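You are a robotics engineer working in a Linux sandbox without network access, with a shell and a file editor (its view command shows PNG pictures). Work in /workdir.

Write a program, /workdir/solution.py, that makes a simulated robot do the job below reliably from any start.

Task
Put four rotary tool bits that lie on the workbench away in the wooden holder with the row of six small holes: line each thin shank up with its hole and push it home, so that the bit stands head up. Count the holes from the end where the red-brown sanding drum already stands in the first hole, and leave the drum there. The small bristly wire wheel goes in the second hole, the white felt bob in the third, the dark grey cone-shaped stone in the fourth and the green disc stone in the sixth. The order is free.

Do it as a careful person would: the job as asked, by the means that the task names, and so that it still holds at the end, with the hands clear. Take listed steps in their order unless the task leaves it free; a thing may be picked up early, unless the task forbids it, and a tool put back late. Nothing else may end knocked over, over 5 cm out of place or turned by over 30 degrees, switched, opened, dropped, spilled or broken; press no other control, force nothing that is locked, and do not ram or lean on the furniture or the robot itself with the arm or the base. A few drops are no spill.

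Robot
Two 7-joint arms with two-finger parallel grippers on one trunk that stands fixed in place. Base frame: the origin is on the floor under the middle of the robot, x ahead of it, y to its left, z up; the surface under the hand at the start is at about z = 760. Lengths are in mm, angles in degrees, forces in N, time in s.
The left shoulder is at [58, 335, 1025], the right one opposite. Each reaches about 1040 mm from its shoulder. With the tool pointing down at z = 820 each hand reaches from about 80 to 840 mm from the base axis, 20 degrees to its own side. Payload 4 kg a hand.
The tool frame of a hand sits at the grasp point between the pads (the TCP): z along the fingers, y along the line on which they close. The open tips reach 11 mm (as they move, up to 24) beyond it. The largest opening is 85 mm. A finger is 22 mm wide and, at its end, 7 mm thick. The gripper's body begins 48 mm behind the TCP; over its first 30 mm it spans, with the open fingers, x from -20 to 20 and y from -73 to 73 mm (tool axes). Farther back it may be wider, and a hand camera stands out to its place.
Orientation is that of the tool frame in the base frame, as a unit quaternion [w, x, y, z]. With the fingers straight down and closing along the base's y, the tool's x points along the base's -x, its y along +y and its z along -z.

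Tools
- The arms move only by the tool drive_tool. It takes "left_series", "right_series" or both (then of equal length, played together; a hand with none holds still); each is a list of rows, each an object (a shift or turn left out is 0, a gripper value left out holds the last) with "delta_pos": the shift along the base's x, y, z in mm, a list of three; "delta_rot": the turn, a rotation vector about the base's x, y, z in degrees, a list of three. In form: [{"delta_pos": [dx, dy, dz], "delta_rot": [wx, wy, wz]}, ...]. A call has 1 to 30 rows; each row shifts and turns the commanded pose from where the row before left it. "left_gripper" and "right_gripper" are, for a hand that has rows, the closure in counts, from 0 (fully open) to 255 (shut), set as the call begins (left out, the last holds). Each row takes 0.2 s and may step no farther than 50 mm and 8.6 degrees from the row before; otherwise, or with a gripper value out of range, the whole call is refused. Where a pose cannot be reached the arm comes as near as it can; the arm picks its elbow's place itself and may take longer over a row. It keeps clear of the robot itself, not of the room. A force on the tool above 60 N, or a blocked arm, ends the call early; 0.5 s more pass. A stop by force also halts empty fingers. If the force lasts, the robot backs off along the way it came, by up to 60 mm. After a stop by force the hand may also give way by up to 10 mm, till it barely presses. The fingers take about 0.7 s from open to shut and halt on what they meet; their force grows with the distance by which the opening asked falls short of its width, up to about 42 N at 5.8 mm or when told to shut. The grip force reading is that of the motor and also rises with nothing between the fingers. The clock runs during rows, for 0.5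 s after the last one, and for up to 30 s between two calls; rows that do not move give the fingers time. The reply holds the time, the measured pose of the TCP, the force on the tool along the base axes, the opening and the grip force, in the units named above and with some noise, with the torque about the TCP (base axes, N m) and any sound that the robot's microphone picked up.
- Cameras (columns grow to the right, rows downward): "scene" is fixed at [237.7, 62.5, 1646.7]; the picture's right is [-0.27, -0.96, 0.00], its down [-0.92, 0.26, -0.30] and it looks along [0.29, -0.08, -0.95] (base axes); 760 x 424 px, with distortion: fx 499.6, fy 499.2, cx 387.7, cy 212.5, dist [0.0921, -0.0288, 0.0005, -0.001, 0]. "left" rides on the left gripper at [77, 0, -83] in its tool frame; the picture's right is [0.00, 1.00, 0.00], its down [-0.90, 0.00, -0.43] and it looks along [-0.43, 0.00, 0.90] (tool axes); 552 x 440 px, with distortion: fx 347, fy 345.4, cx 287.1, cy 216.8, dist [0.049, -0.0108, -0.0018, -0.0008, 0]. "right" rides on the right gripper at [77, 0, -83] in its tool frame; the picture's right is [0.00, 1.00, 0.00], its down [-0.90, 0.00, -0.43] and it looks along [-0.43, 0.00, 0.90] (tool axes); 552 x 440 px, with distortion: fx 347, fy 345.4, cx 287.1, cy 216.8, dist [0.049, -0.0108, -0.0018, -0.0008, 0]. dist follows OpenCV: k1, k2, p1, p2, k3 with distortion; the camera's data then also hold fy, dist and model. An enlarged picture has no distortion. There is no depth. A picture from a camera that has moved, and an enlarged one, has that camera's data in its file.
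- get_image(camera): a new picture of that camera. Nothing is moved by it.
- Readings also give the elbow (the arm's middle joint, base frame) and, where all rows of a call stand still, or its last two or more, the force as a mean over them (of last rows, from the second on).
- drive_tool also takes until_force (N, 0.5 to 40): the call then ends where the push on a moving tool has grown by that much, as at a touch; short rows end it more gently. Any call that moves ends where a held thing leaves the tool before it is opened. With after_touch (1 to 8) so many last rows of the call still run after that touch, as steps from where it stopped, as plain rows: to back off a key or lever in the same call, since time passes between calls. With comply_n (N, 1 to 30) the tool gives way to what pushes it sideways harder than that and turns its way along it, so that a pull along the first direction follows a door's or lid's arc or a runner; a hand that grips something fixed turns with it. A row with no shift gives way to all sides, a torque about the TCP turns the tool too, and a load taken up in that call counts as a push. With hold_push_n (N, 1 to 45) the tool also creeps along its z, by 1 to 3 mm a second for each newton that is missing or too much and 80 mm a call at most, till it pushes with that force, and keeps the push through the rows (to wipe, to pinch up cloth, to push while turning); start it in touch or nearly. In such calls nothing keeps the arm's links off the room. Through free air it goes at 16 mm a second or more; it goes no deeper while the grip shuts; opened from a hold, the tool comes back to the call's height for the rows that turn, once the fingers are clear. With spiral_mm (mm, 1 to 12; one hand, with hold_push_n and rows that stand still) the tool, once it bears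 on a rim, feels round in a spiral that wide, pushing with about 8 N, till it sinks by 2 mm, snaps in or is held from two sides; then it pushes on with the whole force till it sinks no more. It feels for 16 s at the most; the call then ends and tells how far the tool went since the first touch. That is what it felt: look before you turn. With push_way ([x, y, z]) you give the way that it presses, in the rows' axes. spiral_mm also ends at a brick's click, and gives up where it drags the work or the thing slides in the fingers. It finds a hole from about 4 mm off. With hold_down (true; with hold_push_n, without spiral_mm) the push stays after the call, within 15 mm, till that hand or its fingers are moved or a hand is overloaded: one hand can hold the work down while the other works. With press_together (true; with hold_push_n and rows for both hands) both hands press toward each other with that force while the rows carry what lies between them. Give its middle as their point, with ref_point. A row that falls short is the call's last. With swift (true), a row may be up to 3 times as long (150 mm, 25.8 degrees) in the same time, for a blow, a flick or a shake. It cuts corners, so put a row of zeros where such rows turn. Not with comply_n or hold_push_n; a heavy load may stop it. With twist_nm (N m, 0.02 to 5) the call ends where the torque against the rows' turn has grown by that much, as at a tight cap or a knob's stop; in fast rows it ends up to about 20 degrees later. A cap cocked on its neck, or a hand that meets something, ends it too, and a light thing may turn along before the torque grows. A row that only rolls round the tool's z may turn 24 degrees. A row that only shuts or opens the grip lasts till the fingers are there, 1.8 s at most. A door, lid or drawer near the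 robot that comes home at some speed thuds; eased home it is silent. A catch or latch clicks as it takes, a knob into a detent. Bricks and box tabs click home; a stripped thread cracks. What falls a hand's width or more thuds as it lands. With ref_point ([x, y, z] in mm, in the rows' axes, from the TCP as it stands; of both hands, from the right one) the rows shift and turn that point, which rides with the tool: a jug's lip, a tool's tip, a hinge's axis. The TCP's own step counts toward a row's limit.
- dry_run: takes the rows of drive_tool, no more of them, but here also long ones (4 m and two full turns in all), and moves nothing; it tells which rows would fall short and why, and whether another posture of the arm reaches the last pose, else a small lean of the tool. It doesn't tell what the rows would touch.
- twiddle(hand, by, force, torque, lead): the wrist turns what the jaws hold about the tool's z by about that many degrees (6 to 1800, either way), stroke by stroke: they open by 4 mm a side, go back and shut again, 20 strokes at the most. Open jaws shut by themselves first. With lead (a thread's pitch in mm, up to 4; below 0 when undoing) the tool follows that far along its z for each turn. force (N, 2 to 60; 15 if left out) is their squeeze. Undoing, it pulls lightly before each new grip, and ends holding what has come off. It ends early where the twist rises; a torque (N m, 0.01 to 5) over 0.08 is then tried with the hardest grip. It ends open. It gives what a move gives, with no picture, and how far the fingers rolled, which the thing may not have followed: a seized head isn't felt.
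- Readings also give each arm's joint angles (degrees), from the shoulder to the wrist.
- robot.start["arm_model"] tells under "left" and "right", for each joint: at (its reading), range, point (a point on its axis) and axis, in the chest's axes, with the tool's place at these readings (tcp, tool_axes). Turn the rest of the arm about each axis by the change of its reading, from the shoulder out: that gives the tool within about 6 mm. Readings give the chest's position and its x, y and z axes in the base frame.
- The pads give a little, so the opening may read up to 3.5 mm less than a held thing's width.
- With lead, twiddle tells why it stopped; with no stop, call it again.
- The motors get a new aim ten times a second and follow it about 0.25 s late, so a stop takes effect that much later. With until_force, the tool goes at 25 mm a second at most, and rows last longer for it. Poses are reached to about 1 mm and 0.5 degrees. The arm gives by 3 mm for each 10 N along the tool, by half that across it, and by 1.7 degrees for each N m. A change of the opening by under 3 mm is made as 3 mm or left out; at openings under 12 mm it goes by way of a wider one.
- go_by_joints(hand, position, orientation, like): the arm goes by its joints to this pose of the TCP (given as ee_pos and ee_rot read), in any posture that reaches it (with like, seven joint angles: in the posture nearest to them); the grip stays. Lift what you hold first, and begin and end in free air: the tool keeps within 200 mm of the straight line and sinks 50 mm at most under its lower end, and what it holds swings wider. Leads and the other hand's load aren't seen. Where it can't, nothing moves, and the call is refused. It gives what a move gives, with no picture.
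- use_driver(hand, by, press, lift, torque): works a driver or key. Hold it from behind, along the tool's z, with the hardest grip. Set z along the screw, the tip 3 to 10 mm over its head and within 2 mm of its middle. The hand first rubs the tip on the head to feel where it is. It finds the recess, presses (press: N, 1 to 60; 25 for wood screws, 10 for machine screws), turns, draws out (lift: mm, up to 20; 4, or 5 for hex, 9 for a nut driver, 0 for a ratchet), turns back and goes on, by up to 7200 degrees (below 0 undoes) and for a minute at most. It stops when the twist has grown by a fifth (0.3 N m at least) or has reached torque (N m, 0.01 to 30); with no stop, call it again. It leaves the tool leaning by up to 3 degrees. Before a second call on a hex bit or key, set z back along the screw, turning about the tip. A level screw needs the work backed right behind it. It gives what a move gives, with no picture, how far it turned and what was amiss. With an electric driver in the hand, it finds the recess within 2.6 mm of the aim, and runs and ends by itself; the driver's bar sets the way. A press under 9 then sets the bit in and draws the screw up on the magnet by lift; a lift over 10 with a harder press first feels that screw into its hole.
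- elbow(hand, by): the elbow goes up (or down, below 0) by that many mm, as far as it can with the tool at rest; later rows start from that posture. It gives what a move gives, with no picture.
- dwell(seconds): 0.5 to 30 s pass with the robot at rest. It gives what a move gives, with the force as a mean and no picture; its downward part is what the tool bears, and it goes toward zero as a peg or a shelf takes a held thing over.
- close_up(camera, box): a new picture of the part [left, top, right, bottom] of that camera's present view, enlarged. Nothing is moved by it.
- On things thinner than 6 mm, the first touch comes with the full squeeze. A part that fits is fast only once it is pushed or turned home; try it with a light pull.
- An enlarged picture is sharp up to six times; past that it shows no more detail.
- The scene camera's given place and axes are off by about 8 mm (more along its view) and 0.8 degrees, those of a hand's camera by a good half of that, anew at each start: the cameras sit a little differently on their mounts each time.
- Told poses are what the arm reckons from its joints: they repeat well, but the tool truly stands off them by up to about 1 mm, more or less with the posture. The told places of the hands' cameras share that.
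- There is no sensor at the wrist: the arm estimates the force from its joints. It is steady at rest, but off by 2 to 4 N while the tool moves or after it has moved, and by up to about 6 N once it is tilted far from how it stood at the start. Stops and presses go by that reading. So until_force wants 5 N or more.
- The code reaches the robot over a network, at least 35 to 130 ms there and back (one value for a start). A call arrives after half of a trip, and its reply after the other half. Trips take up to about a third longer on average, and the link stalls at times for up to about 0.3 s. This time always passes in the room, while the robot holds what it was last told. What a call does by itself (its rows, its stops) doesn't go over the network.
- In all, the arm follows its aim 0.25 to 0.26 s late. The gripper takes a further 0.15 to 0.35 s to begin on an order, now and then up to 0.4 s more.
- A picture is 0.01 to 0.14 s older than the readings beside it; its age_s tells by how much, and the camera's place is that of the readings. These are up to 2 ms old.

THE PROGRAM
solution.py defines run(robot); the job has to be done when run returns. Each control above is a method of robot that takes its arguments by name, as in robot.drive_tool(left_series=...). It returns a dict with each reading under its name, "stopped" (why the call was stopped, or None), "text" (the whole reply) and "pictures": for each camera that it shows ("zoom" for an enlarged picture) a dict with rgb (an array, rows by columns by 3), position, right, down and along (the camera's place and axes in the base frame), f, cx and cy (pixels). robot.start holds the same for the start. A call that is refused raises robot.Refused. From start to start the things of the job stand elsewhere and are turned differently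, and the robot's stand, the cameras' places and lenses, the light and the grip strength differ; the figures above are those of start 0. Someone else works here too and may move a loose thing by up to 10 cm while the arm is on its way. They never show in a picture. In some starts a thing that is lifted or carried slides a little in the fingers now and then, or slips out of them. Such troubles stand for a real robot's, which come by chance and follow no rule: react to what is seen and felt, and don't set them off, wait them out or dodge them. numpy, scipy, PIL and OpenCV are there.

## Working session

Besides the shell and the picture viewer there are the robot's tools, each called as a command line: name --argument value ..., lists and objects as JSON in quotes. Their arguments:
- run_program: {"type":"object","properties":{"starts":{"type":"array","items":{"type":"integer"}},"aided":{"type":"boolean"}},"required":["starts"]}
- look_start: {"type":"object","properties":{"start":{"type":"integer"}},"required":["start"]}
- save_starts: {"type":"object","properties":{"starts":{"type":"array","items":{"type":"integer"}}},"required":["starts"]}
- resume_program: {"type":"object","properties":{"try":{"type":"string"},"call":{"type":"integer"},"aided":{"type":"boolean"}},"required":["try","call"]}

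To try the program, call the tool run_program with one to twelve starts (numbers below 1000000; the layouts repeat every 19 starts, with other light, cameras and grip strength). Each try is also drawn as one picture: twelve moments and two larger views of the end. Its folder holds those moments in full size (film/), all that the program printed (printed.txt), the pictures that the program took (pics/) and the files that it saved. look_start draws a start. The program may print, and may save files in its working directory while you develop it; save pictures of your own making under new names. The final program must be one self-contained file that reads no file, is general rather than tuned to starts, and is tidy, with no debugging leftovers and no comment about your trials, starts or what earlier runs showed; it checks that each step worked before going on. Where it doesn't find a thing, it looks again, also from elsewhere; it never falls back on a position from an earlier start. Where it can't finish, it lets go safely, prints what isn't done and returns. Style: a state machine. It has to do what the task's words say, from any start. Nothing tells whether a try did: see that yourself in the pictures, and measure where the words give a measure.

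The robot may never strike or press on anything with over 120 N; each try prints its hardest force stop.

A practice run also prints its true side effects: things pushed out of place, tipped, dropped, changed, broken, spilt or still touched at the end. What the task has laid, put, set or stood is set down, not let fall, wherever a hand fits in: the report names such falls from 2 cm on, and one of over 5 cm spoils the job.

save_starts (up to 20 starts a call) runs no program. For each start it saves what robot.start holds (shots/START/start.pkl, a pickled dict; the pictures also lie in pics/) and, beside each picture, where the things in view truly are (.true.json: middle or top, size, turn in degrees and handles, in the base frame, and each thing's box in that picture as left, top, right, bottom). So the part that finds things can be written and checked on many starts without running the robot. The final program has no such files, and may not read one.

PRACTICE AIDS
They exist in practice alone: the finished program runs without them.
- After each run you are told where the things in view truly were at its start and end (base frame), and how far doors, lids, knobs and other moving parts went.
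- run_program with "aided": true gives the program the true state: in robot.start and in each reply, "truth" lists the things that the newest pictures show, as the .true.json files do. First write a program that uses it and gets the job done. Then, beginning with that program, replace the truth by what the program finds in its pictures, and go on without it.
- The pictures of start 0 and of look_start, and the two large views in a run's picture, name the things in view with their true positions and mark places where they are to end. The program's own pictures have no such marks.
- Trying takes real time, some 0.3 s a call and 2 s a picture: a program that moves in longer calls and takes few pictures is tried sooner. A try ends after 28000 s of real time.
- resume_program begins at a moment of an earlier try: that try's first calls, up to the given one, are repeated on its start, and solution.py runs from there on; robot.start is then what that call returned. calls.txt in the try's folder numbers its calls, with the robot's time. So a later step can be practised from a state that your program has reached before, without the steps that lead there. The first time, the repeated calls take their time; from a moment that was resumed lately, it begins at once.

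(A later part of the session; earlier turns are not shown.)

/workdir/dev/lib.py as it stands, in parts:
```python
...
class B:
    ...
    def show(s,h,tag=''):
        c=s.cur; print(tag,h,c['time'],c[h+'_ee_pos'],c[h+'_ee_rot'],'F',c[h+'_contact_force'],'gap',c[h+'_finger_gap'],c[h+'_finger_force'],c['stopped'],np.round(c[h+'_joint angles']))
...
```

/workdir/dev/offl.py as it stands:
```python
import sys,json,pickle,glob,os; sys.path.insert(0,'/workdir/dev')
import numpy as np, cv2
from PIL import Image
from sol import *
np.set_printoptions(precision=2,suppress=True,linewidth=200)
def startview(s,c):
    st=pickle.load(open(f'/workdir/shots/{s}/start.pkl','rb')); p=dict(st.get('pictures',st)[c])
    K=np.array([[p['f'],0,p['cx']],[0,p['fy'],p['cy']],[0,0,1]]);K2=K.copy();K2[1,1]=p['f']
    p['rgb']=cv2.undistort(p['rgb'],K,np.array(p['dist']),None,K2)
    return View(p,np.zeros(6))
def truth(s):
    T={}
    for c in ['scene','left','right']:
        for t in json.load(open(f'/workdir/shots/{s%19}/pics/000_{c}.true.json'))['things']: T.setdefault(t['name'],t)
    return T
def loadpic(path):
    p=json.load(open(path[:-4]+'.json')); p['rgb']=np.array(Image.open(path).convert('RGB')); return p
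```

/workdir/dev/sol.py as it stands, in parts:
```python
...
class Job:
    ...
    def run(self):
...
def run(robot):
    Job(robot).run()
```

run_program --starts '[1,2,3,4]'

```text
start 1: the program ran to its end; ended at 1325 s after 1628 calls; force stops 0; side effects: none; picture: runs/017_start1/film.png
truly, at the start (base frame, mm): wire brush wheel middle [513.0, 194.0, 779.0], turned -141.0 degrees; bit holder second hole top [590.0, 48.0, 765.0], turned -90.0 degrees; felt polishing bob middle [470.0, 20.0, 766.0], turned 0.0 degrees; bit holder third hole top [590.0, 16.0, 765.0], turned -90.0 degrees; cone grinding stone middle [505.0, -100.0, 765.0], turned -90.0 degrees; bit holder fourth hole top [590.0, -16.0, 765.0], turned -90.0 degrees; disc grinding stone middle [548.0, -220.0, 766.0], turned -90.0 degrees; bit holder sixth hole top [590.0, -80.0, 765.0], turned -90.0 degrees; sanding drum middle [590.0, 80.0, 786.0], turned -90.0 degrees; wood scrap middle [655.0, -320.0, 769.0], turned -70.0 degrees; bit holder middle [590.0, 0.0, 771.0], turned -90.0 degrees; depth guide thumb screw middle [789.0, -202.0, 819.0], turned to 0.0 degrees (shut 0.0, open 180.0); engraving burr middle [479.0, -500.0, 762.0], turned -90.0 degrees; shaft lock button middle [782.0, -174.0, 806.0], slid to -0.0 (shut 0.0, open 3.0); rotary tool cord middle [726.0, 347.0, 767.0]; rotary tool power switch middle [762.0, -94.0, 815.0], slid to 0.0 (shut 0.0, open 13.0)
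truly, at the end (base frame, mm): wire brush wheel middle [589.0, 46.0, 784.0], turned 141.0 degrees; bit holder second hole top [589.0, 47.0, 765.0], turned -90.0 degrees; felt polishing bob middle [590.0, 14.0, 785.0], turned -130.0 degrees; bit holder third hole top [590.0, 15.0, 765.0], turned -90.0 degrees; cone grinding stone middle [591.0, -19.0, 790.0], turned 1.0 degrees; bit holder fourth hole top [590.0, -17.0, 765.0], turned -90.0 degrees; disc grinding stone middle [590.0, -82.0, 784.0], turned -2.0 degrees; bit holder sixth hole top [590.0, -81.0, 765.0], turned -90.0 degrees; engraving burr middle [479.0, -500.0, 762.0], turned -90.0 degrees; drill bit middle [521.0, -510.0, 761.0], turned -90.0 degrees; pencil middle [430.0, -600.0, 764.0], turned -90.0 degrees; pine offcut middle [660.0, -460.0, 769.0], turned -87.0 degrees; wood scrap middle [655.0, -320.0, 769.0], turned -70.0 degrees; g clamp screw bar middle [643.0, -634.0, 771.0], turned to 0.0 degrees (shut 0.0, open -200.0); rotary tool cord middle [726.0, 347.0, 767.0]; sanding drum middle [591.0, 79.0, 787.0], turned -90.0 degrees
truly, parts that move: depth guide thumb screw turns from 0 (shut) to 180 (open) degrees: 0 at the start, 0 to 0 on the way, 0 at the end; shaft lock button slides from 0 (shut) to 3 (open) mm: -0 at the start, -0 to -0 on the way, -0 at the end; rotary tool power switch slides from 0 (shut) to 13 (open) mm: 0 at the start, 0 to 0 on the way, 0 at the end; rotary tool speed dial turns from 0 (shut) to 180 (open) degrees: 120 at the start, 120 to 120 on the way, 120 at the end; g clamp screw bar turns from 0 (shut) to -200 (open) degrees: 0 at the start, 0 to 0 on the way, 0 at the end; depth guide bell slides from 0 (shut) to 12 (open) mm: -0 at the start, -0 to -0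 on the way, -0 at the end
the wire wheel stands in hole 2
the felt bob stands in hole 3
the cone stone stands in hole 4
the disc stone stands in hole 6
take: the fingers met something on their way down
the wire wheel stands in hole 2
the felt bob stands in hole 3
the disc stone stands in hole 6
take: the fingers met something on their way down
the wire wheel stands in hole 2
the felt bob stands in hole 3
the cone stone stands in hole 4
the disc stone stands in hole 6
the cone stone stands in hole 4
the cone stone stands in hole 4
the cone stone stands in hole 4
the cone stone stands in hole 4
the cone stone stands in hole 4
the cone stone stands in hole 4
the cone stone stands in hole 4
  return _methods._mean(a, axis=axis, dtype=dtype,
  ret = um.true_divide(
/workdir/dev/sol.py:432: RuntimeWarning: Mean of empty slice.
  colour = np.array([brightness, greenness, min(self.brass[near].mean(), 0.17)])
  ret = ret.dtype.type(ret / rcount)
carry: the holder is not where it was
no camera gets a view of [ 480. -400.  760.]
find: no plan
find: the disc stone was not found
the disc stone stands in hole 6
the wire wheel stands in hole 2
find: no plan
take: the fingers did not close on the felt bob's head
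take: the fingers did not close on the felt bob's head
find: no plan
carry: the holder is not where it was
the wire wheel stands in hole 2
the disc stone stands in hole 6
take: the fingers met something on their way down
find: the disc stone was not found
find: the disc stone was not found
the disc stone stands in hole 6

start 2: the program ran to its end; ended at 727 s after 690 calls; force stops 0; side effects: none; picture: runs/017_start2/film.png
truly, at the start (base frame, mm): wire brush wheel middle [586.0, 14.0, 779.0], turned -109.0 degrees; bit holder second hole top [640.0, 98.0, 765.0], turned -90.0 degrees; felt polishing bob middle [520.0, 70.0, 766.0], turned 0.0 degrees; bit holder third hole top [640.0, 66.0, 765.0], turned -90.0 degrees; cone grinding stone middle [555.0, -50.0, 765.0], turned -90.0 degrees; bit holder fourth hole top [640.0, 34.0, 765.0], turned -90.0 degrees; disc grinding stone middle [598.0, -170.0, 766.0], turned -90.0 degrees; bit holder sixth hole top [640.0, -30.0, 765.0], turned -90.0 degrees; wood scrap middle [705.0, -270.0, 769.0], turned -70.0 degrees; engraving burr middle [529.0, -450.0, 762.0], turned -90.0 degrees; drill bit middle [571.0, -460.0, 761.0], turned -90.0 degrees; bit holder middle [640.0, 50.0, 771.0], turned -90.0 degrees; sanding drum middle [640.0, 130.0, 786.0], turned -90.0 degrees; pine offcut middle [710.0, -410.0, 769.0], turned -87.0 degrees; depth guide thumb screw middle [839.0, -152.0, 819.0], turned to 0.0 degrees (shut 0.0, open 180.0); shaft lock button middle [832.0, -124.0, 806.0], slid to -0.0 (shut 0.0, open 3.0)
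truly, at the end (base frame, mm): wire brush wheel middle [640.0, 98.0, 784.0], turned 27.0 degrees; bit holder second hole top [640.0, 98.0, 765.0], turned -90.0 degrees; felt polishing bob middle [640.0, 66.0, 785.0], turned -166.0 degrees; bit holder third hole top [640.0, 66.0, 765.0], turned -90.0 degrees; cone grinding stone middle [640.0, 34.0, 790.0], turned 0.0 degrees; bit holder fourth hole top [640.0, 34.0, 765.0], turned -90.0 degrees; disc grinding stone middle [640.0, -30.0, 784.0], turned -1.0 degrees; bit holder sixth hole top [640.0, -30.0, 765.0], turned -90.0 degrees; engraving burr middle [529.0, -450.0, 762.0], turned -90.0 degrees; pencil middle [480.0, -550.0, 764.0], turned -90.0 degrees; drill bit middle [571.0, -460.0, 761.0], turned -90.0 degrees; g clamp screw bar middle [693.0, -584.0, 771.0], turned to 0.0 degrees (shut 0.0, open -200.0); wood scrap middle [705.0, -270.0, 769.0], turned -70.0 degrees; sanding drum middle [640.0, 130.0, 786.0], turned -90.0 degrees; rotary tool cord middle [776.0, 398.0, 767.0]; g clamp middle [722.0, -658.0, 771.0], turned -90.0 degrees
truly, parts that move: depth guide thumb screw turns from 0 (shut) to 180 (open) degrees: 0 at the start, 0 to 0 on the way, 0 at the end; shaft lock button slides from 0 (shut) to 3 (open) mm: -0 at the start, -0 to -0 on the way, -0 at the end; rotary tool power switch slides from 0 (shut) to 13 (open) mm: 0 at the start, 0 to 0 on the way, 0 at the end; rotary tool speed dial turns from 0 (shut) to 180 (open) degrees: 120 at the start, 120 to 120 on the way, 120 at the end; depth guide bell slides from 0 (shut) to 12 (open) mm: -0 at the start, -0 to -0 on the way, -0 at the end; g clamp screw bar turns from 0 (shut) to -200 (open) degrees: 0 at the start, 0 to 0 on the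 way, 0 at the end
the wire wheel stands in hole 2
let_go: the right arm did not get to its goal
the felt bob stands in hole 3
the cone stone stands in hole 4
the disc stone stands in hole 6
carry: the holder is not where it was
the wire wheel stands in hole 2
the felt bob stands in hole 3
the cone stone stands in hole 4
the disc stone stands in hole 6

start 3: the program ran to its end; ended at 588 s after 1170 calls; force stops 0; side effects: none; picture: runs/017_start3/film.png
truly, at the start (base frame, mm): wire brush wheel middle [353.0, 324.0, 779.0], turned -56.0 degrees; bit holder second hole top [590.0, 148.0, 765.0], turned -90.0 degrees; felt polishing bob middle [470.0, 120.0, 766.0], turned 0.0 degrees; bit holder third hole top [590.0, 116.0, 765.0], turned -90.0 degrees; cone grinding stone middle [505.0, 0.0, 765.0], turned -90.0 degrees; bit holder fourth hole top [590.0, 84.0, 765.0], turned -90.0 degrees; disc grinding stone middle [548.0, -120.0, 766.0], turned -90.0 degrees; bit holder sixth hole top [590.0, 20.0, 765.0], turned -90.0 degrees; sanding drum middle [590.0, 180.0, 786.0], turned -90.0 degrees; bit holder middle [590.0, 100.0, 771.0], turned -90.0 degrees; wood scrap middle [655.0, -220.0, 769.0], turned -70.0 degrees; rotary tool speed dial middle [754.0, 39.0, 816.0], turned to 120.0 degrees (shut 0.0, open 180.0); engraving burr middle [479.0, -400.0, 762.0], turned -90.0 degrees; rotary tool cord middle [726.0, 447.0, 767.0]; drill bit middle [521.0, -410.0, 761.0], turned -90.0 degrees; rotary tool power switch middle [762.0, 6.0, 815.0], slid to 0.0 (shut 0.0, open 13.0)
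truly, at the end (base frame, mm): wire brush wheel middle [353.0, 324.0, 779.0], turned -56.0 degrees; bit holder second hole top [590.0, 148.0, 765.0], turned -90.0 degrees; felt polishing bob middle [590.0, 116.0, 785.0], turned -174.0 degrees; bit holder third hole top [590.0, 116.0, 765.0], turned -90.0 degrees; cone grinding stone middle [590.0, 85.0, 791.0], turned 12.0 degrees; bit holder fourth hole top [590.0, 84.0, 765.0], turned -90.0 degrees; disc grinding stone middle [590.0, 20.0, 784.0], turned -29.0 degrees; bit holder sixth hole top [590.0, 20.0, 765.0], turned -90.0 degrees; engraving burr middle [479.0, -400.0, 762.0], turned -90.0 degrees; pencil middle [430.0, -500.0, 764.0], turned -90.0 degrees; drill bit middle [521.0, -410.0, 761.0], turned -90.0 degrees; g clamp screw bar middle [643.0, -534.0, 771.0], turned to 0.0 degrees (shut 0.0, open -200.0); pine offcut middle [660.0, -360.0, 769.0], turned -87.0 degrees; sanding drum middle [590.0, 180.0, 786.0], turned -90.0 degrees; g clamp pad middle [643.0, -609.0, 771.0], slid to 0.0 (shut -39.0, open 39.0); rotary tool cord middle [726.0, 447.0, 767.0]
truly, parts that move: rotary tool speed dial turns from 0 (shut) to 180 (open) degrees: 120 at the start, 120 to 120 on the way, 120 at the end; rotary tool power switch slides from 0 (shut) to 13 (open) mm: 0 at the start, 0 to 0 on the way, 0 at the end; depth guide thumb screw turns from 0 (shut) to 180 (open) degrees: 0 at the start, 0 to 0 on the way, 0 at the end; shaft lock button slides from 0 (shut) to 3 (open) mm: -0 at the start, -0 to -0 on the way, -0 at the end; g clamp screw bar turns from 0 (shut) to -200 (open) degrees: 0 at the start, 0 to 0 on the way, 0 at the end; g clamp pad slides from -39 (shut) to 39 (open) mm: 0 at the start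, 0 to 0 on the way, 0 at the end; depth guide bell slides from 0 (shut) to 12 (open) mm: -0 at the start, -0 to -0 on the way, -0 at the end
find: the wire wheel was not found
find: the wire wheel was not found
find: the wire wheel was not found
find: the wire wheel was not found
find: the wire wheel was not found
the felt bob stands in hole 3
the cone stone stands in hole 4
the disc stone stands in hole 6
find: the wire wheel was not found
find: the wire wheel was not found
find: the wire wheel was not found
find: the wire wheel was not found
the cone stone stands in hole 4

start 4: the program ran to its end; ended at 606 s after 710 calls; force stops 0; side effects: none; picture: runs/017_start4/film.png
truly, at the start (base frame, mm): wire brush wheel middle [377.0, -22.0, 779.0], turned -75.0 degrees; bit holder second hole top [590.0, 48.0, 765.0], turned -90.0 degrees; felt polishing bob middle [470.0, 20.0, 766.0], turned 0.0 degrees; bit holder third hole top [590.0, 16.0, 765.0], turned -90.0 degrees; cone grinding stone middle [505.0, -100.0, 765.0], turned -90.0 degrees; bit holder fourth hole top [590.0, -16.0, 765.0], turned -90.0 degrees; disc grinding stone middle [548.0, -220.0, 766.0], turned -90.0 degrees; bit holder sixth hole top [590.0, -80.0, 765.0], turned -90.0 degrees; sanding drum middle [590.0, 80.0, 786.0], turned -90.0 degrees; bit holder middle [590.0, 0.0, 771.0], turned -90.0 degrees; rotary tool speed dial middle [754.0, -61.0, 816.0], turned to 120.0 degrees (shut 0.0, open 180.0); wood scrap middle [655.0, -320.0, 769.0], turned -70.0 degrees; rotary tool cord middle [726.0, 347.0, 767.0]; engraving burr middle [479.0, -500.0, 762.0], turned -90.0 degrees; rotary tool power switch middle [762.0, -94.0, 815.0], slid to 0.0 (shut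 0.0, open 13.0); drill bit middle [521.0, -510.0, 761.0], turned -90.0 degrees
truly, at the end (base frame, mm): wire brush wheel middle [590.0, 47.0, 784.0], turned 15.0 degrees; bit holder second hole top [590.0, 48.0, 765.0], turned -90.0 degrees; felt polishing bob middle [590.0, 15.0, 785.0], turned 175.0 degrees; bit holder third hole top [590.0, 16.0, 765.0], turned -90.0 degrees; cone grinding stone middle [591.0, -16.0, 790.0], turned -4.0 degrees; bit holder fourth hole top [590.0, -16.0, 765.0], turned -90.0 degrees; disc grinding stone middle [590.0, -81.0, 784.0], turned -10.0 degrees; bit holder sixth hole top [590.0, -80.0, 765.0], turned -90.0 degrees; engraving burr middle [479.0, -500.0, 762.0], turned -90.0 degrees; drill bit middle [521.0, -510.0, 761.0], turned -90.0 degrees; pencil middle [430.0, -600.0, 764.0], turned -90.0 degrees; pine offcut middle [660.0, -460.0, 769.0], turned -87.0 degrees; wood scrap middle [655.0, -320.0, 769.0], turned -70.0 degrees; g clamp screw bar middle [643.0, -634.0, 771.0], turned to 0.0 degrees (shut 0.0, open -200.0); rotary tool cord middle [726.0, 347.0, 767.0]; sanding drum middle [590.0, 80.0, 786.0], turned -90.0 degrees
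truly, parts that move: rotary tool speed dial turns from 0 (shut) to 180 (open) degrees: 120 at the start, 120 to 120 on the way, 120 at the end; rotary tool power switch slides from 0 (shut) to 13 (open) mm: 0 at the start, 0 to 0 on the way, 0 at the end; shaft lock button slides from 0 (shut) to 3 (open) mm: -0 at the start, -0 to -0 on the way, -0 at the end; depth guide thumb screw turns from 0 (shut) to 180 (open) degrees: 0 at the start, 0 to 0 on the way, 0 at the end; g clamp screw bar turns from 0 (shut) to -200 (open) degrees: 0 at the start, 0 to 0 on the way, 0 at the end; g clamp pad slides from -39 (shut) to 39 (open) mm: 0 at the start, 0 to 0 on the way, 0 at the end; depth guide bell slides from 0 (shut) to 12 (open) mm: -0 at the start, -0 to -0 on the way, -0 at the end
the wire wheel stands in hole 2
the felt bob stands in hole 3
the cone stone stands in hole 4
the disc stone stands in hole 6
find: no plan
the wire wheel stands in hole 2
the felt bob stands in hole 3
the cone stone stands in hole 4
the disc stone stands in hole 6
```

```bash
cd /workdir; for s in 1 2 4; do echo "--- $s"; grep -n -A8 "== inspect" runs/017_start$s/log.txt | grep -v "drive\|dry" | cut -c1-220 | head -14; done; echo; grep -v close_up runs/017_start3/log.txt | cut -c1-170 | sed -n '/cal /,$p' | head -70
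```

```text
--- 1
300:== inspect disc stone 
302-290 close_up {'camera': 'right', 'box': [0, 0, 552, 440]}
303-  holder Holder(first_hole=array([740.66,  16.21, 782.41]), direction=np.float64(-87.0)) [0.32, 0.48, 0.59, 0.68, 0.62]
305-293 close_up {'camera': 'right', 'box': [116, 0, 363, 197]}
306-294 close_up {'camera': 'right', 'box': [153, 3, 391, 192]}
307-295 close_up {'camera': 'right', 'box': [183, 50, 421, 240]}
308-296 close_up {'camera': 'right', 'box': [247, 144, 466, 319]}
--
485:== inspect disc stone 
488-457 close_up {'camera': 'right', 'box': [0, 0, 552, 440]}
489-  holder Holder(first_hole=array([678.66,   6.33, 782.41]), direction=np.float64(121.0)) [0.75, 0.44, 0.75, 0.65, 0.8]
491-460 close_up {'camera': 'right', 'box': [152, 212, 394, 405]}
492-461 close_up {'camera': 'right', 'box': [213, 126, 435, 303]}
493-462 close_up {'camera': 'right', 'box': [186, 170, 413, 351]}
--- 2
315:== inspect disc stone 
317-304 close_up {'camera': 'right', 'box': [0, 0, 552, 440]}
318-  holder Holder(first_hole=array([ 771.31, -156.41,  782.77]), direction=np.float64(82.0)) [0.63, 0.48, 0.86, 0.3, 0.28]
320-307 close_up {'camera': 'right', 'box': [201, 198, 432, 382]}
321-308 close_up {'camera': 'right', 'box': [182, 149, 410, 331]}
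322-309 close_up {'camera': 'right', 'box': [159, 97, 393, 283]}
323-310 close_up {'camera': 'right', 'box': [125, 5, 349, 184]}
--
738:== inspect disc stone 
741-682 close_up {'camera': 'left', 'box': [0, 0, 552, 440]}
742-  holder Holder(first_hole=array([640.69, 130.52, 782.77]), direction=np.float64(-90.0)) [0.67, 0.63, 0.86, 0.78, 0.59]
744-685 close_up {'camera': 'left', 'box': [94, 127, 323, 309]}
745-686 close_up {'camera': 'left', 'box': [148, 128, 375, 308]}
746-687 close_up {'camera': 'left', 'box': [198, 126, 432, 312]}
--- 4
378:== inspect disc stone 
380-377 close_up {'camera': 'right', 'box': [0, 0, 552, 440]}
381-  holder Holder(first_hole=array([864.05, -95.34, 782.49]), direction=np.float64(149.0)) [1.0, 0.72, 0.58, 0.49, 0.47]
383-380 close_up {'camera': 'right', 'box': [252, 124, 481, 306]}
384-381 close_up {'camera': 'right', 'box': [200, 124, 426, 305]}
385-382 close_up {'camera': 'right', 'box': [143, 120, 376, 307]}
386-383 close_up {'camera': 'right', 'box': [42, 122, 269, 303]}
--
739:== inspect disc stone 
742-702 close_up {'camera': 'right', 'box': [0, 0, 552, 440]}
743-  holder Holder(first_hole=array([592.49,  78.88, 782.49]), direction=np.float64(-91.0)) [0.71, 0.5, 0.89, 0.63, 0.74]
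745-705 close_up {'camera': 'right', 'box': [97, 230, 335, 420]}
746-706 close_up {'camera': 'right', 'box': [149, 205, 381, 390]}
747-707 close_up {'camera': 'right', 'box': [194, 176, 430, 364]}

  cal 50 (Holder(first_hole=array([590.56, 179.83, 782.85]), direction=np.float64(-90.23078375924351)), {'left': array([-0.58, -0.46,  1.43, -0.35,  0.55, -0.13]), 'right
56 t66.5 drive l 8 {} [ 451.   -57.2 1054.4] [-0. 77.] gap 85.1 F [0.9 0.6 0.7] J [ 28  32 -40  70  32  80 -67]  
  fit cone stone 1 [520.56  -2.41 780.74] az 1 el 2 ['0.86 0.64']
  fit felt bob 1 [ 532.14 -117.19  780.46] az 178 el -5 ['0.07 0.77']
  fit disc stone 1 [ 563.3  -118.38  781.11] az 0 el 12 ['0.86 0.77']
  fit felt bob 1 [471.89  97.87 779.98] az -89 el -8 ['0.87 0.53']
70 t72.7 drive l 10 {} [ 381.7  272.9 1054. ] [-0. 77.] gap 85.1 F [1.  0.7 0.4] J [-21  -6 -30 111  -1  61  -8]  
78 t75.1 drive l 6 {} [ 430.2  430.3 1009.5] [-20.  75.] gap 85.1 F [0.7 0.6 0.7] J [-33   6 -11 110 -11  54  48]  
80 t76.5 drive r 4 {} [ 410.4 -397.8 1048.8] [-0. 78.] gap 85.1 F [-0.3  0.4 -1.1] J [-60   0 -46 107  -4  61  16]  
92 t78.6 drive r 4 {} [ 430.3 -430.4 1009.2] [20. 75.] gap 85.1 F [-0.2  0.6  0.8] J [-66   9 -48 109  -3  53  41]  
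94 t81.2 drive l 10 {} [ 590.5  152.4 1054.4] [-0. 77.] gap 85.1 F [-0.3  0.3 -0.8] J [ 12  27 -15  72  13  71 -28]  
120 t86.0 drive l 11 {} [ 410.8  502.8 1054.8] [-0. 77.] gap 85.1 F [-0.1  0.  -0.9] J [-32   4   0 102  -8  63  35]  
130 t90.1 drive l 14 {} [ 310.7    2.4 1054.2] [ 0. 77.] gap 85.1 F [ 0.7  1.6 -1.5] J [ 20  17 -54  94  26  74 -79]  
== find wire wheel 
136 t92.0 drive l 5 {} [ 451.4  -57.9 1054.3] [ 0. 77.] gap 85.1 F [ 0.7 -0.3 -0.3] J [ 25  35 -48  69  37  82 -70]  
151 t95.6 drive l 10 {} [ 380.9  272.9 1054.5] [ 0. 77.] gap 85.1 F [-0.6  1.5  0.8] J [-35  -7 -42 111  -3  62  -5]  
160 t97.9 drive l 6 {} [ 429.7  430.4 1009.6] [-20.  75.] gap 85.1 F [0.  0.6 0.9] J [-45   6 -23 110  -9  54  47]  
162 t99.3 drive r 4 {} [ 410.  -397.  1050.2] [-0. 77.] gap 85.1 F [ 0.7 -0.7 -1.5] J [-62   0 -47 108  -4  60  16]  
174 t101.5 drive r 4 {} [ 430.1 -430.  1009. ] [20. 75.] gap 85.1 F [-0.1  1.5  0.3] J [-64   9 -46 109  -4  53  42]  
176 t104.2 drive l 10 {} [ 590.8  151.9 1054. ] [-0. 78.] gap 85.1 F [ 1.3 -0.5  0.1] J [  6  29 -26  71  19  72 -32]  
199 t108.5 drive l 11 {} [ 410.   502.7 1054.2] [-0. 78.] gap 85.1 F [-0.4  0.3 -0.7] J [-43   5 -12 102  -6  63  33]  
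209 t112.7 drive l 14 {} [ 311.3    2.  1053.2] [-0. 78.] gap 85.1 F [-0.8  1.5 -0.7] J [ 16  19 -60  94  29  75 -81]  
## find: the wire wheel was not found
== recover wire wheel 
215 t115.2 drive l 8 {} [526.7 101.5 916.5] [-0. 77.] gap 85.1 F [-0.3  0.2  0.4] J [ -1  38 -50  94  45  57 -64]  
  holder Holder(first_hole=array([590.3 , 180.18, 782.85]), direction=-90.00977144509547) [0.66]
== find wire wheel 
218 t117.4 drive l 7 {} [ 451.4  -57.9 1054.7] [-0. 77.] gap 85.1 F [ 0.6  0.3 -0.9] J [ 24  36 -51  69  39  83 -71]  
232 t121.1 drive l 10 {} [ 381.8  273.1 1055.1] [-0. 77.] gap 85.1 F [ 2.1 -0.7 -2.2] J [-39  -7 -45 110  -4  62  -4]  
241 t123.4 drive l 6 {} [ 429.7  430.1 1009.6] [-20.  75.] gap 85.1 F [ 0.6  0.8 -1.5] J [-48   6 -26 110  -9  54  46]  
243 t124.8 drive r 4 {} [ 411.  -396.9 1050.1] [ 0. 77.] gap 85.1 F [ 1.2 -0.5 -1.3] J [-59   0 -45 107  -3  61  16]  
254 t126.9 drive r 4 {} [ 430.2 -429.4 1009.2] [20. 75.] gap 85.1 F [-1.2  0.4  0.6] J [-65   9 -47 109  -4  53  41]  
256 t129.6 drive l 10 {} [ 591.2  152.2 1054. ] [ 0. 78.] gap 85.1 F [ 2.2 -0.7 -1.2] J [  5  29 -28  71  20  72 -33]  
279 t133.9 drive l 11 {} [ 410.8  502.6 1054.8] [ 0. 77.] gap 85.1 F [0.5 0.1 0.9] J [-45   5 -15 102  -6  63  33]  
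288 t138.2 drive l 14 {} [ 311.3    1.8 1054. ] [ 0. 77.] gap 85.1 F [0.3 0.9 1.4] J [ 15  20 -62  94  31  76 -82]  
## find: the wire wheel was not found
== recover wire wheel 
294 t140.7 drive l 8 {} [526.  101.  915.9] [ 0. 77.] gap 85.1 F [-1.1  1.5 -0.2] J [ -2  39 -53  94  47  58 -66]  
  holder Holder(first_hole=array([590.38, 180.37, 782.85]), direction=-90.0305060911566) [0.69]
== find wire wheel 
297 t142.9 drive l 7 {} [ 450.4  -57.5 1054.4] [ 0. 77.] gap 85.1 F [ 0.8  0.6 -1.9] J [ 23  36 -54  69  41  84 -72]  
310 t146.7 drive l 10 {} [ 381.6  273.  1054.7] [ 0. 77.] gap 85.1 F [ 1.2 -1.5  0.4] J [-52  -9 -54 110  -7  62   0]  
317 t149.0 drive l 6 {} [ 430.2  430.1 1009.6] [-20.  75.] gap 85.1 F [-0.3 -1.5  0.4] J [-57   8 -37 109  -6  54  44]  
319 t150.3 drive r 4 {} [ 410.3 -396.8 1049.8] [-0. 77.] gap 85.1 F [-0.2 -1.  -0.7] J [-60   0 -46 108  -4  60  16]  
332 t152.5 drive r 4 {} [ 429.5 -430.3 1009.6] [20. 75.] gap 85.1 F [-1.   0.1  0.7] J [-63   8 -44 109  -5  53  42]  
334 t155.1 drive l 10 {} [ 591.3  151.9 1053.8] [-0. 77.] gap 85.1 F [-0.7  1.1  0.4] J [  2  30 -34  71  23  73 -35]  
360 t159.8 drive l 11 {} [ 411.2  503.2 1054.2] [ 0. 77.] gap 85.1 F [-0.2  1.8 -0.7] J [-55   5 -25 102  -4  63  31]  
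368 t163.6 drive l 14 {} [ 311.3    1.8 1053.6] [ 0. 77.] gap 85.1 F [ 1.6  1.8 -1. ] J [-67 -26 -99  94 -20  72 -30]  
## find: the wire wheel was not found
== recover wire wheel 
374 t166.1 drive l 8 {} [526.1 101.6 916.1] [ 0. 77.] gap 85.1 F [0.1 0.8 0. ] J [-118  -40 -122   95  -38   54    6]  
  holder Holder(first_hole=array([590.34, 180.28, 782.85]), direction=-90.02527416102122) [0.66]
== find wire wheel 
377 t168.3 drive l 7 {} [ 450.6  -57.9 1054.3] [ 0. 77.] gap 85.1 F [ 0.3  0.4 -0.1] J [-100  -39 -114   69  -30   80  -22]  
392 t172.1 drive l 10 {} [ 380.9  272.3 1053.9] [ 0. 77.] gap 85.1 F [ 0.  -0.6  0.2] J [-59 -11 -59 111 -10  63   3]  
399 t174.2 drive l 6 {} [ 428.8  430.6 1009.7] [-20.  75.] gap 85.1 F [-0.1  0.2 -0.3] J [-63   8 -44 110  -5  53  43]  
401 t175.6 drive r 4 {} [ 410.3 -396.7 1050.2] [-0. 77.] gap 85.1 F [ 0.3  0.3 -0.3] J [-58   0 -44 107  -4  61  15]  
412 t177.7 drive r 4 {} [ 430.2 -430.2 1009.8] [20. 75.] gap 85.1 F [-1.2  0.9  0.5] J [-63   9 -45 109  -4  53  41]  
414 t180.3 drive l 10 {} [ 591.2  151.8 1053.3] [ 0. 78.] gap 85.1 F [ 0.1  0.6 -0.5] J [  2  30 -34  71  24  74 -36]  
438 t184.9 drive l 11 {} [ 411.5  503.3 1054.7] [-0. 78.] gap 85.1 F [ 1.2 -0.2  0.4] J [-56   6 -26 101  -4  63  31]  
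446 t188.7 drive l 14 {} [ 311.5    2.3 1054.3] [ 0. 78.] gap 85.1 F [ 1.6  0.4 -1.2] J [-67 -28 -96  94 -22  73 -28]  
## find: the wire wheel was not found
== recover wire wheel 
452 t191.2 drive l 8 {} [526.4 101.9 916.3] [ 0. 78.] gap 85.1 F [-0.3 -0.3 -1. ] J [-117  -40 -120   94  -39   56    7]  
  holder Holder(first_hole=array([590.44, 179.92, 782.85]), direction=-90.05665011218063) [0.65]
== find wire wheel 
455 t193.4 drive l 7 {} [ 450.6  -58.4 1054.9] [ 0. 77.] gap 85.1 F [ 1.  -0.4  0.3] J [-100  -40 -112   69  -32   81  -21]  
470 t197.1 drive l 10 {} [ 381.7  271.7 1054.5] [ 0. 77.] gap 85.1 F [-0.4  0.3  1. ] J [-60 -11 -60 110 -11  63   4]  
479 t199.4 drive l 6 {} [ 430.4  430.2 1009.8] [-20.  75.] gap 85.1 F [2.1 0.1 0.8] J [-64   8 -45 109  -4  53  42]  
481 t200.8 drive r 4 {} [ 410.3 -396.4 1049.8] [ 0. 77.] gap 85.1 F [ 0.4 -0.4 -1.6] J [-59   0 -44 108  -4  61  16]  
```

```bash
cd /workdir && ls runs/017_start3/pics | head -50 | tr '\n' ' '; cat dev/mont.py; grep close_up runs/017_start3/log.txt | awk '{print NR, $0}' | sed -n 10,32p; ls runs/017_start3/pics | wc -l;  grep -c close_up runs/017_start3/log.txt
```

```text
000_left.json 000_left.png 000_right.json 000_right.png 000_scene.json 000_scene.png 008_zoom.json 008_zoom.png 011_zoom.json 011_zoom.png 018_zoom.json 018_zoom.png 024_zoom.json 024_zoom.png 029_zoom.json 029_zoom.png 032_zoom.json 032_zoom.png 039_zoom.json 039_zoom.png 045_zoom.json 045_zoom.png 051_zoom.json 051_zoom.png 058_zoom.json 058_zoom.png 063_zoom.json 063_zoom.png 066_zoom.json 066_zoom.png 067_zoom.json 067_zoom.png 068_zoom.json 068_zoom.png 069_zoom.json 069_zoom.png 070_zoom.json 070_zoom.png 071_zoom.json 071_zoom.png 073_zoom.json 073_zoom.png 074_zoom.json 074_zoom.png 075_zoom.json 075_zoom.png 076_zoom.json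 076_zoom.png 077_zoom.json 077_zoom.png import sys
from PIL import Image
# usage: mont.py out cols scale files...
out,cols,sc=sys.argv[1],int(sys.argv[2]),float(sys.argv[3])
ims=[Image.open(f).convert('RGB') for f in sys.argv[4:]]
ims=[i.resize((int(i.width*sc),int(i.height*sc)),Image.LANCZOS) for i in ims]
w=max(i.width for i in ims);h=max(i.height for i in ims)
rows=(len(ims)+cols-1)//cols
M=Image.new('RGB',(w*cols,h*rows))
for k,i in enumerate(ims): M.paste(i,((k%cols)*w,(k//cols)*h))
M.save(out)
10 50 close_up {'camera': 'left', 'box': [122, 0, 454, 265]}
11 54 close_up {'camera': 'left', 'box': [122, 153, 449, 413]}
12 57 close_up {'camera': 'left', 'box': [0, 0, 552, 440]}
13 58 close_up {'camera': 'left', 'box': [162, 68, 297, 175]}
14 59 close_up {'camera': 'left', 'box': [275, 54, 410, 161]}
15 60 close_up {'camera': 'left', 'box': [275, 26, 412, 135]}
16 61 close_up {'camera': 'left', 'box': [69, 118, 200, 222]}
17 62 close_up {'camera': 'left', 'box': [233, 241, 353, 337]}
18 63 close_up {'camera': 'left', 'box': [202, 241, 322, 337]}
19 64 close_up {'camera': 'left', 'box': [264, 239, 384, 335]}
20 65 close_up {'camera': 'left', 'box': [168, 240, 288, 335]}
21 66 close_up {'camera': 'left', 'box': [147, 240, 268, 335]}
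22 67 close_up {'camera': 'left', 'box': [301, 243, 420, 338]}
23 68 close_up {'camera': 'left', 'box': [123, 241, 243, 337]}
24 71 close_up {'camera': 'left', 'box': [0, 0, 552, 440]}
25 72 close_up {'camera': 'left', 'box': [251, 185, 376, 284]}
26 73 close_up {'camera': 'left', 'box': [300, 185, 424, 284]}
27 74 close_up {'camera': 'left', 'box': [377, 53, 513, 160]}
28 75 close_up {'camera': 'left', 'box': [357, 185, 482, 284]}
29 76 close_up {'camera': 'left', 'box': [428, 187, 552, 286]}
30 81 close_up {'camera': 'right', 'box': [0, 0, 552, 440]}
31 82 close_up {'camera': 'right', 'box': [251, 117, 381, 221]}
32 83 close_up {'camera': 'right', 'box': [204, 210, 327, 308]}
1608
801
```

```bash
cd /workdir && cat >> dev/offl.py <<'EOF'
def picof(run,n):
    """path of the picture taken in call n"""
    calls=[int(l.split()[0]) for l in open(f'/workdir/runs/{run}/log.txt') if l.split()[1:2]==['close_up']]
    return sorted(glob.glob(f'/workdir/runs/{run}/pics/*_zoom.png'),key=lambda p:int(os.path.basename(p).split('_')[0]))[calls.index(n)]
EOF
cat > dev/show.py <<'EOF'
from offl import *
import subprocess
# show.py cols scale run:n ...
fs=[];run=None
for a in sys.argv[3:]:
    if ':' in a: run,a=a.split(':')
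    fs.append(picof(run,int(a)))
subprocess.run(['python','/workdir/dev/mont.py','/workdir/my/m.png',sys.argv[1],sys.argv[2]]+fs)
EOF
python dev/show.py 3 0.9 017_start3:57 71 72 017_start2:304 017_start1:290 017_start4:377
```

```text
(no output)
```

View /workdir/my/m.png

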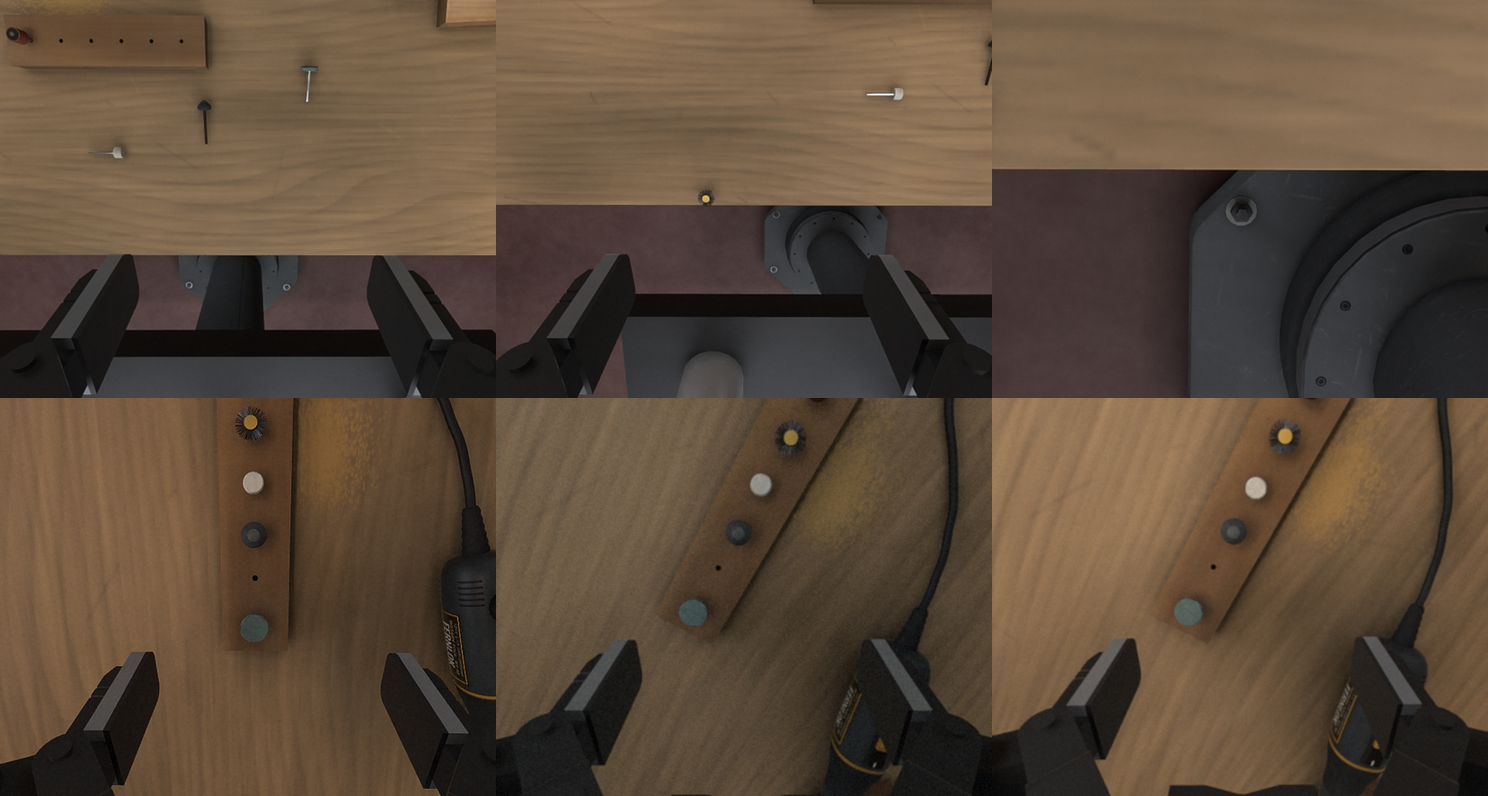

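```bash
cd /workdir && grep -v close_up runs/017_start2/log.txt | cut -c1-330 | grep -B22 -A8 "let_go: the right" ; python - <<'EOF'
import re
for s in (1,2,3,4):
    L=open(f'/workdir/runs/017_start{s}/log.txt').read().split('== inspect')[0].split('\n')
    print('---',s)
    for i,l in enumerate(L):
        if l.startswith('== push_home') or l.startswith('== let_go') or l.startswith('  seen') or l.startswith('  offset'): print(l[:150])
EOF
```

```text
157 t199.5 drive r 2 {} [521.4  48.3 788.3] [-90. 115.] gap 24.9 F [0.4 2.3 0.4] J [  19   50  -14   90  -22   32 -100]  
158 t200.7 drive r 1 {'right_gripper': 255} [521.4  48.4 788.4] [-90. 115.] gap 11.5 F [0.3 2.2 0.3] J [  19   50  -14   90  -22   32 -100]  
159 t202.2 drive r 5 {} [521.7  48.6 819. ] [-90. 115.] gap 11.5 F [ 1.1  1.9 -1.7] J [  20   47  -13   89  -22   35 -101]  
== carry felt bob 
160 t203.4 drive r 3 {} [521.   48.4 885.6] [-90. 115.] gap 11.5 F [ 0.1  2.6 -0.3] J [  21   40  -11   86  -21   44 -105]  
162 t210.1 drive r 30 {} [636.   45.1 889.1] [90. 33.] gap 11.5 F [ 0.5  1.7 -1.3] J [-17  76 -70  74  15  39  72]  
163 t211.1 drive r 2 {} [639.3  45.4 888.2] [90. 25.] gap 11.5 F [ 0.7  2.  -0.1] J [-20  83 -75  74  14  38  78]  
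165 t216.8 drive l 25 {} [592.6 272.1 971.3] [120. 145.] gap 85.1 F [-0.3 -2.4 -0.4] J [ -4  34  26 106 -78  73 -46]  
166 t218.0 elbow l 0 {'hand': 'left', 'by': 300.0} [592.6 271.9 971.3] [120. 145.] gap 85.1 F [ 0.9 -2.  -0.8] J [-12  33  15 106 -75  68 -48]  
167 t219.9 drive l 7 {} [592.3 151.9 911. ] [120. 146.] gap 85.1 F [ 1.1 -1.1  0.9] J [ -1  37   8 114 -92  54 -37]  
169 t222.8 drive r 11 {'until_force': 6.0} [640.8  45.3 835. ] [90. 25.] gap 11.5 F [2.6 1.6 1.8] J [-19  88 -73  73  15  36  82]  
170 t223.7 drive r 2 {} [640.7  45.4 835.3] [90. 25.] gap 11.5 F [2.5 1.5 1.7] J [-19  88 -73  73  15  36  82]  
== line_up felt bob 
173 t226.2 drive l 7 {} [546.1  93.  879.5] [165. 130.] gap 85.1 F [ 3.8  2.1 -1.7] J [  58   32   35  125 -155   12  -45]  
  seen dhead [ 0.97 -0.69 -0.03] dtip [ 0.28 -0.01 -0.02] tip [ 0.53  0.34 11.65] tilt 1.4 plain [0.59, 0.67]
175 t227.5 drive r 2 {} [639.6  45.4 835.6] [90. 26.] gap 11.5 F [2.3 1.8 0.7] J [-19  87 -73  73  16  36  81]  
== push_home felt bob tip [ 0.01 -0.08 11.79]
176 t232.6 drive r 22 {'until_force': 6.0} [639.2  45.6 809.2] [90. 26.] gap 11.5 F [2.3 2.4 0.8] J [-19  91 -73  73  18  35  82] stopped in row 22 (right hand): the force on the tool changed by as much as was asked; the commanded pose now lies on the row's line, as far along as the tool got 
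177 t234.9 drive r 9 {'until_force': 12.0} [639.4  46.  808.9] [90. 26.] gap 11.5 F [ 0.1  1.5 11.5] J [-19  91 -74  72  18  35  82]  
== let_go felt bob tip [ -0.05   0.9  -14.71]
178 t236.5 drive r 1 {'right_gripper': 180} [639.4  45.9 808.9] [90. 26.] gap 24.4 F [2.2 2.7 0.2] J [-19  91 -74  72  18  35  82]  
179 t238.0 drive r 5 {} [639.4  45.8 830.8] [90. 26.] gap 24.4 F [ 2.4  2.  -1.6] J [-19  88 -74  73  18  35  80]  
## let_go: the right arm did not get to its goal
== recover felt bob 
180 t239.8 drive l 6 {} [546.  214.  940.1] [165. 130.] gap 85.1 F [ 2.9 -1.   0.2] J [  24   16   14  129 -129    7  -50]  
182 t247.1 drive l 27 {} [ 429.5  429.  1010. ] [-20.  75.] gap 85.1 F [ 0.7 -1.7 -3. ] J [ -79   13  -66  109 -175  -53 -148]  
183 t259.0 go_by l 0 {'hand': 'left'} [ 429.6  430.2 1010.2] [-20.  75.] gap 85.1 F [ 2.4 -2.5  0.4] J [-86  26 -86 109  24  57  13]  
184 t260.1 drive r 3 {} [638.8  45.6 885.3] [90. 26.] gap 24.4 F [0.  1.2 0.7] J [-19  83 -75  74  16  37  77]  
185 t261.7 drive r 1 {'right_gripper': 0} [638.9  45.7 885.8] [90. 26.] gap 85.1 F [0.5 0.9 0.3] J [-19  83 -75  74  16  37  77]  
187 t263.3 drive r 5 {} [648.2  34.  898.2] [90. 52.] gap 85.1 F [0.2 0.8 1.5] J [ -6  65 -59  63  19  52  60]  
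  holder Holder(first_hole=array([640.87, 130.01, 782.77]), direction=-90.1843107003412) [0.67, 0.51]
--- 1
  offset [-0.    0.49 -0.  ] 0.90 0.08
  seen dhead [ 1.34  0.47 -0.01] dtip [ 1.34 -0.23 -0.  ] tip [ 1.24 -0.01 11.19] tilt 1.2 plain [0.55, 0.54]
== push_home wire wheel tip [-0.69 -0.21 10.58]
== let_go wire wheel tip [  0.14  -1.09 -16.91]
  offset [ 0.49 -1.16 -0.  ] 0.86 0.68
  seen dhead [0.51 0.69 0.02] dtip [1.19 1.12 0.03] tip [ 1.43  0.97 10.23] tilt 1.5 plain [0.68, 0.63]
  seen dhead [ 0.19 -0.51 -0.  ] dtip [ 0.05 -0.28 -0.  ] tip [-0.48 -0.15 10.61] tilt 0.5 plain [0.61, 0.71]
== push_home felt bob tip [-0.51 -0.39 10.54]
== let_go felt bob tip [  0.79  -0.31 -14.97]
  offset [ 0.44 -0.5  -0.  ] 0.85 0.68
  seen dhead [ 0.56 -0.3  -0.  ] dtip [ 0.57 -0.17  0.  ] tip [ 0.13  0.92 10.52] tilt 0.2 plain [0.87, 0.85]
== push_home cone stone tip [ 0.18  0.83 10.52]
== let_go cone stone tip [  0.08   1.28 -15.83]
  offset [ 0.44 -0.49 -0.  ] 0.90 0.67
  seen dhead [ 0.25 -1.59  0.03] dtip [ 0.3  -2.19  0.03] tip [ 0.05 -2.57 12.06] tilt 1.0 plain [0.69, 0.62]
  seen dhead [ 0.26  0.31 -0.  ] dtip [0.31 0.01 0.  ] tip [ 0.05 -0.24 10.84] tilt 0.5 plain [0.59, 0.69]
== push_home disc stone tip [ 0.23 -0.67 11.45]
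== let_go disc stone tip [  0.22  -0.3  -16.36]
--- 2
  offset [-0.    0.51 -0.  ] 0.91 0.08
  seen dhead [ 1.2  -1.7  -0.01] dtip [ 0.68 -1.92 -0.01] tip [ 1.36 -2.7  11.72] tilt 0.7 plain [0.57, 0.62]
  seen dhead [ 0.06 -0.24 -0.  ] dtip [-0.11 -0.21  0.  ] tip [ 0.3  -0.53 11.73] tilt 0.4 plain [0.62, 0.59]
== push_home wire wheel tip [-0.44  0.07 10.94]
== let_go wire wheel tip [  1.48  -1.31 -16.65]
  offset [ 1.   -0.38 -0.  ] 0.88 0.61
  seen dhead [ 0.97 -0.69 -0.03] dtip [ 0.28 -0.01 -0.02] tip [ 0.53  0.34 11.65] tilt 1.4 plain [0.59, 0.67]
== push_home felt bob tip [ 0.01 -0.08 11.79]
== let_go felt bob tip [ -0.05   0.9  -14.71]
  offset [ 0.44  0.   -0.  ] 0.85 0.73
  seen dhead [ 1.26 -1.16 -0.02] dtip [ 1.05 -0.56 -0.01] tip [ 0.86 -0.29 11.28] tilt 0.7 plain [0.84, 0.82]
== push_home cone stone tip [ 0.34  0.65 10.74]
== let_go cone stone tip [  1.19   0.13 -15.42]
  offset [-0. -0.  0.] 0.90 0.61
  seen dhead [ 0.8  -2.37 -0.02] dtip [ 0.21 -2.15 -0.01] tip [-0.04 -2.56 10.88] tilt 0.9 plain [0.6, 0.56]
  seen dhead [ 0.37 -0.17 -0.  ] dtip [ 0.23 -0.11 -0.  ] tip [-0.23 -0.82 11.  ] tilt 0.2 plain [0.65, 0.59]
== push_home disc stone tip [-0.43  0.18 11.3 ]
== let_go disc stone tip [  0.15   0.14 -16.27]
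--- 3
  offset [ 1.01 -1.13 -0.  ] 0.87 0.60
  seen dhead [0.08 0.1  0.  ] dtip [ 0.4  -0.11  0.  ] tip [-0.31 -0.54 12.4 ] tilt 0.7 plain [0.69, 0.62]
== push_home felt bob tip [-0.4   0.47 10.9 ]
== let_go felt bob tip [ -0.13   0.4  -16.73]
  offset [ 0.44  0.5  -0.  ] 0.85 0.72
  seen dhead [ 0.08 -0.66 -0.  ] dtip [ 0.18 -0.41 -0.  ] tip [ 0.05 -1.01 11.32] tilt 0.3 plain [0.88, 0.85]
== push_home cone stone tip [ 0.55 -0.71 11.22]
== let_go cone stone tip [ -0.25  -0.11 -15.61]
  offset [ 0.9  -0.02 -0.  ] 0.90 0.59
  seen dhead [ 0.11 -2.58  0.04] dtip [ 0.66 -3.33  0.05] tip [ 0.32 -2.59 11.31] tilt 1.3 plain [0.64, 0.6]
  seen dhead [-0.01 -0.18  0.  ] dtip [ 0.06 -0.05 -0.  ] tip [ 0.56 -0.14 11.39] tilt 0.2 plain [0.59, 0.66]
== push_home disc stone tip [ 0.55 -0.07 11.38]
== let_go disc stone tip [ -0.37   0.7  -17.01]
--- 4
  offset [ 0.46 -0.01 -0.  ] 0.90 0.16
  seen dhead [ 0.6  -1.74 -0.02] dtip [-0.09 -1.5  -0.01] tip [-0.03 -1.69 10.59] tilt 1.1 plain [0.62, 0.57]
  seen dhead [-0.24  0.6  -0.  ] dtip [-0.14  0.33 -0.  ] tip [-0.85 -0.02 11.3 ] tilt 0.2 plain [0.56, 0.6]
== push_home wire wheel tip [ 0.05  0.08 10.1 ]
== let_go wire wheel tip [  0.75  -0.62 -16.4 ]
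  offset [ 0.97 -1.2  -0.  ] 0.88 0.71
  seen dhead [-0.55 -0.69  0.01] dtip [-0.66 -1.12  0.02] tip [-0.83 -0.14  9.98] tilt 1.0 plain [0.66, 0.59]
== push_home felt bob tip [ 0.14  0.22 10.36]
== let_go felt bob tip [  0.14   0.33 -16.13]
  offset [ 0.9   0.48 -0.  ] 0.83 0.68
  seen dhead [-0.66 -1.16 -0.  ] dtip [-0.28 -1.2   0.  ] tip [-0.97 -0.15 10.36] tilt 0.6 plain [0.87, 0.85]
== push_home cone stone tip [-0.11  0.79 10.62]
== let_go cone stone tip [  0.77   1.52 -17.47]
  offset [ 0.88  0.5  -0.  ] 0.90 0.66
  seen dhead [-0.82 -1.64  0.01] dtip [ 0.11 -2.23  0.03] tip [ 0.05 -2.79 11.02] tilt 1.8 plain [0.68, 0.64]
  seen dhead [ 0.13 -0.12  0.  ] dtip [ 0.14 -0.24  0.  ] tip [-0.39 -0.73 10.56] tilt 0.5 plain [0.64, 0.68]
== push_home disc stone tip [-0.33 -0.44 10.47]
== let_go disc stone tip [ -0.05  -0.34 -17.52]
```

```bash
cd /workdir && cp solution.py dev/stub.py && cat > solution.py <<'EOF'
import numpy as np
def run(robot):
    print(robot.start['text'][:600])
    def d(rows,**k):
        r=robot.drive_tool(right_series=[{'delta_pos':[0,0,z]} for z in rows],**k)
        print(sum(rows),k,r['right_ee_pos'],r['right_contact_force'],r['stopped'],'|',r['text'][:160].replace('\n',' '))
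    d([-0.92]*9,until_force=12)
    d([0,0,0])
    d([0],right_gripper=180)
    d([0,0,0])
    d([0,0,0])
    d([2,0,0]); d([2,0,0]); d([2,0,0]); d([2,0,0]); d([2,0,0]); d([10,10,0,0])
EOF
```

```text
(no output)
```

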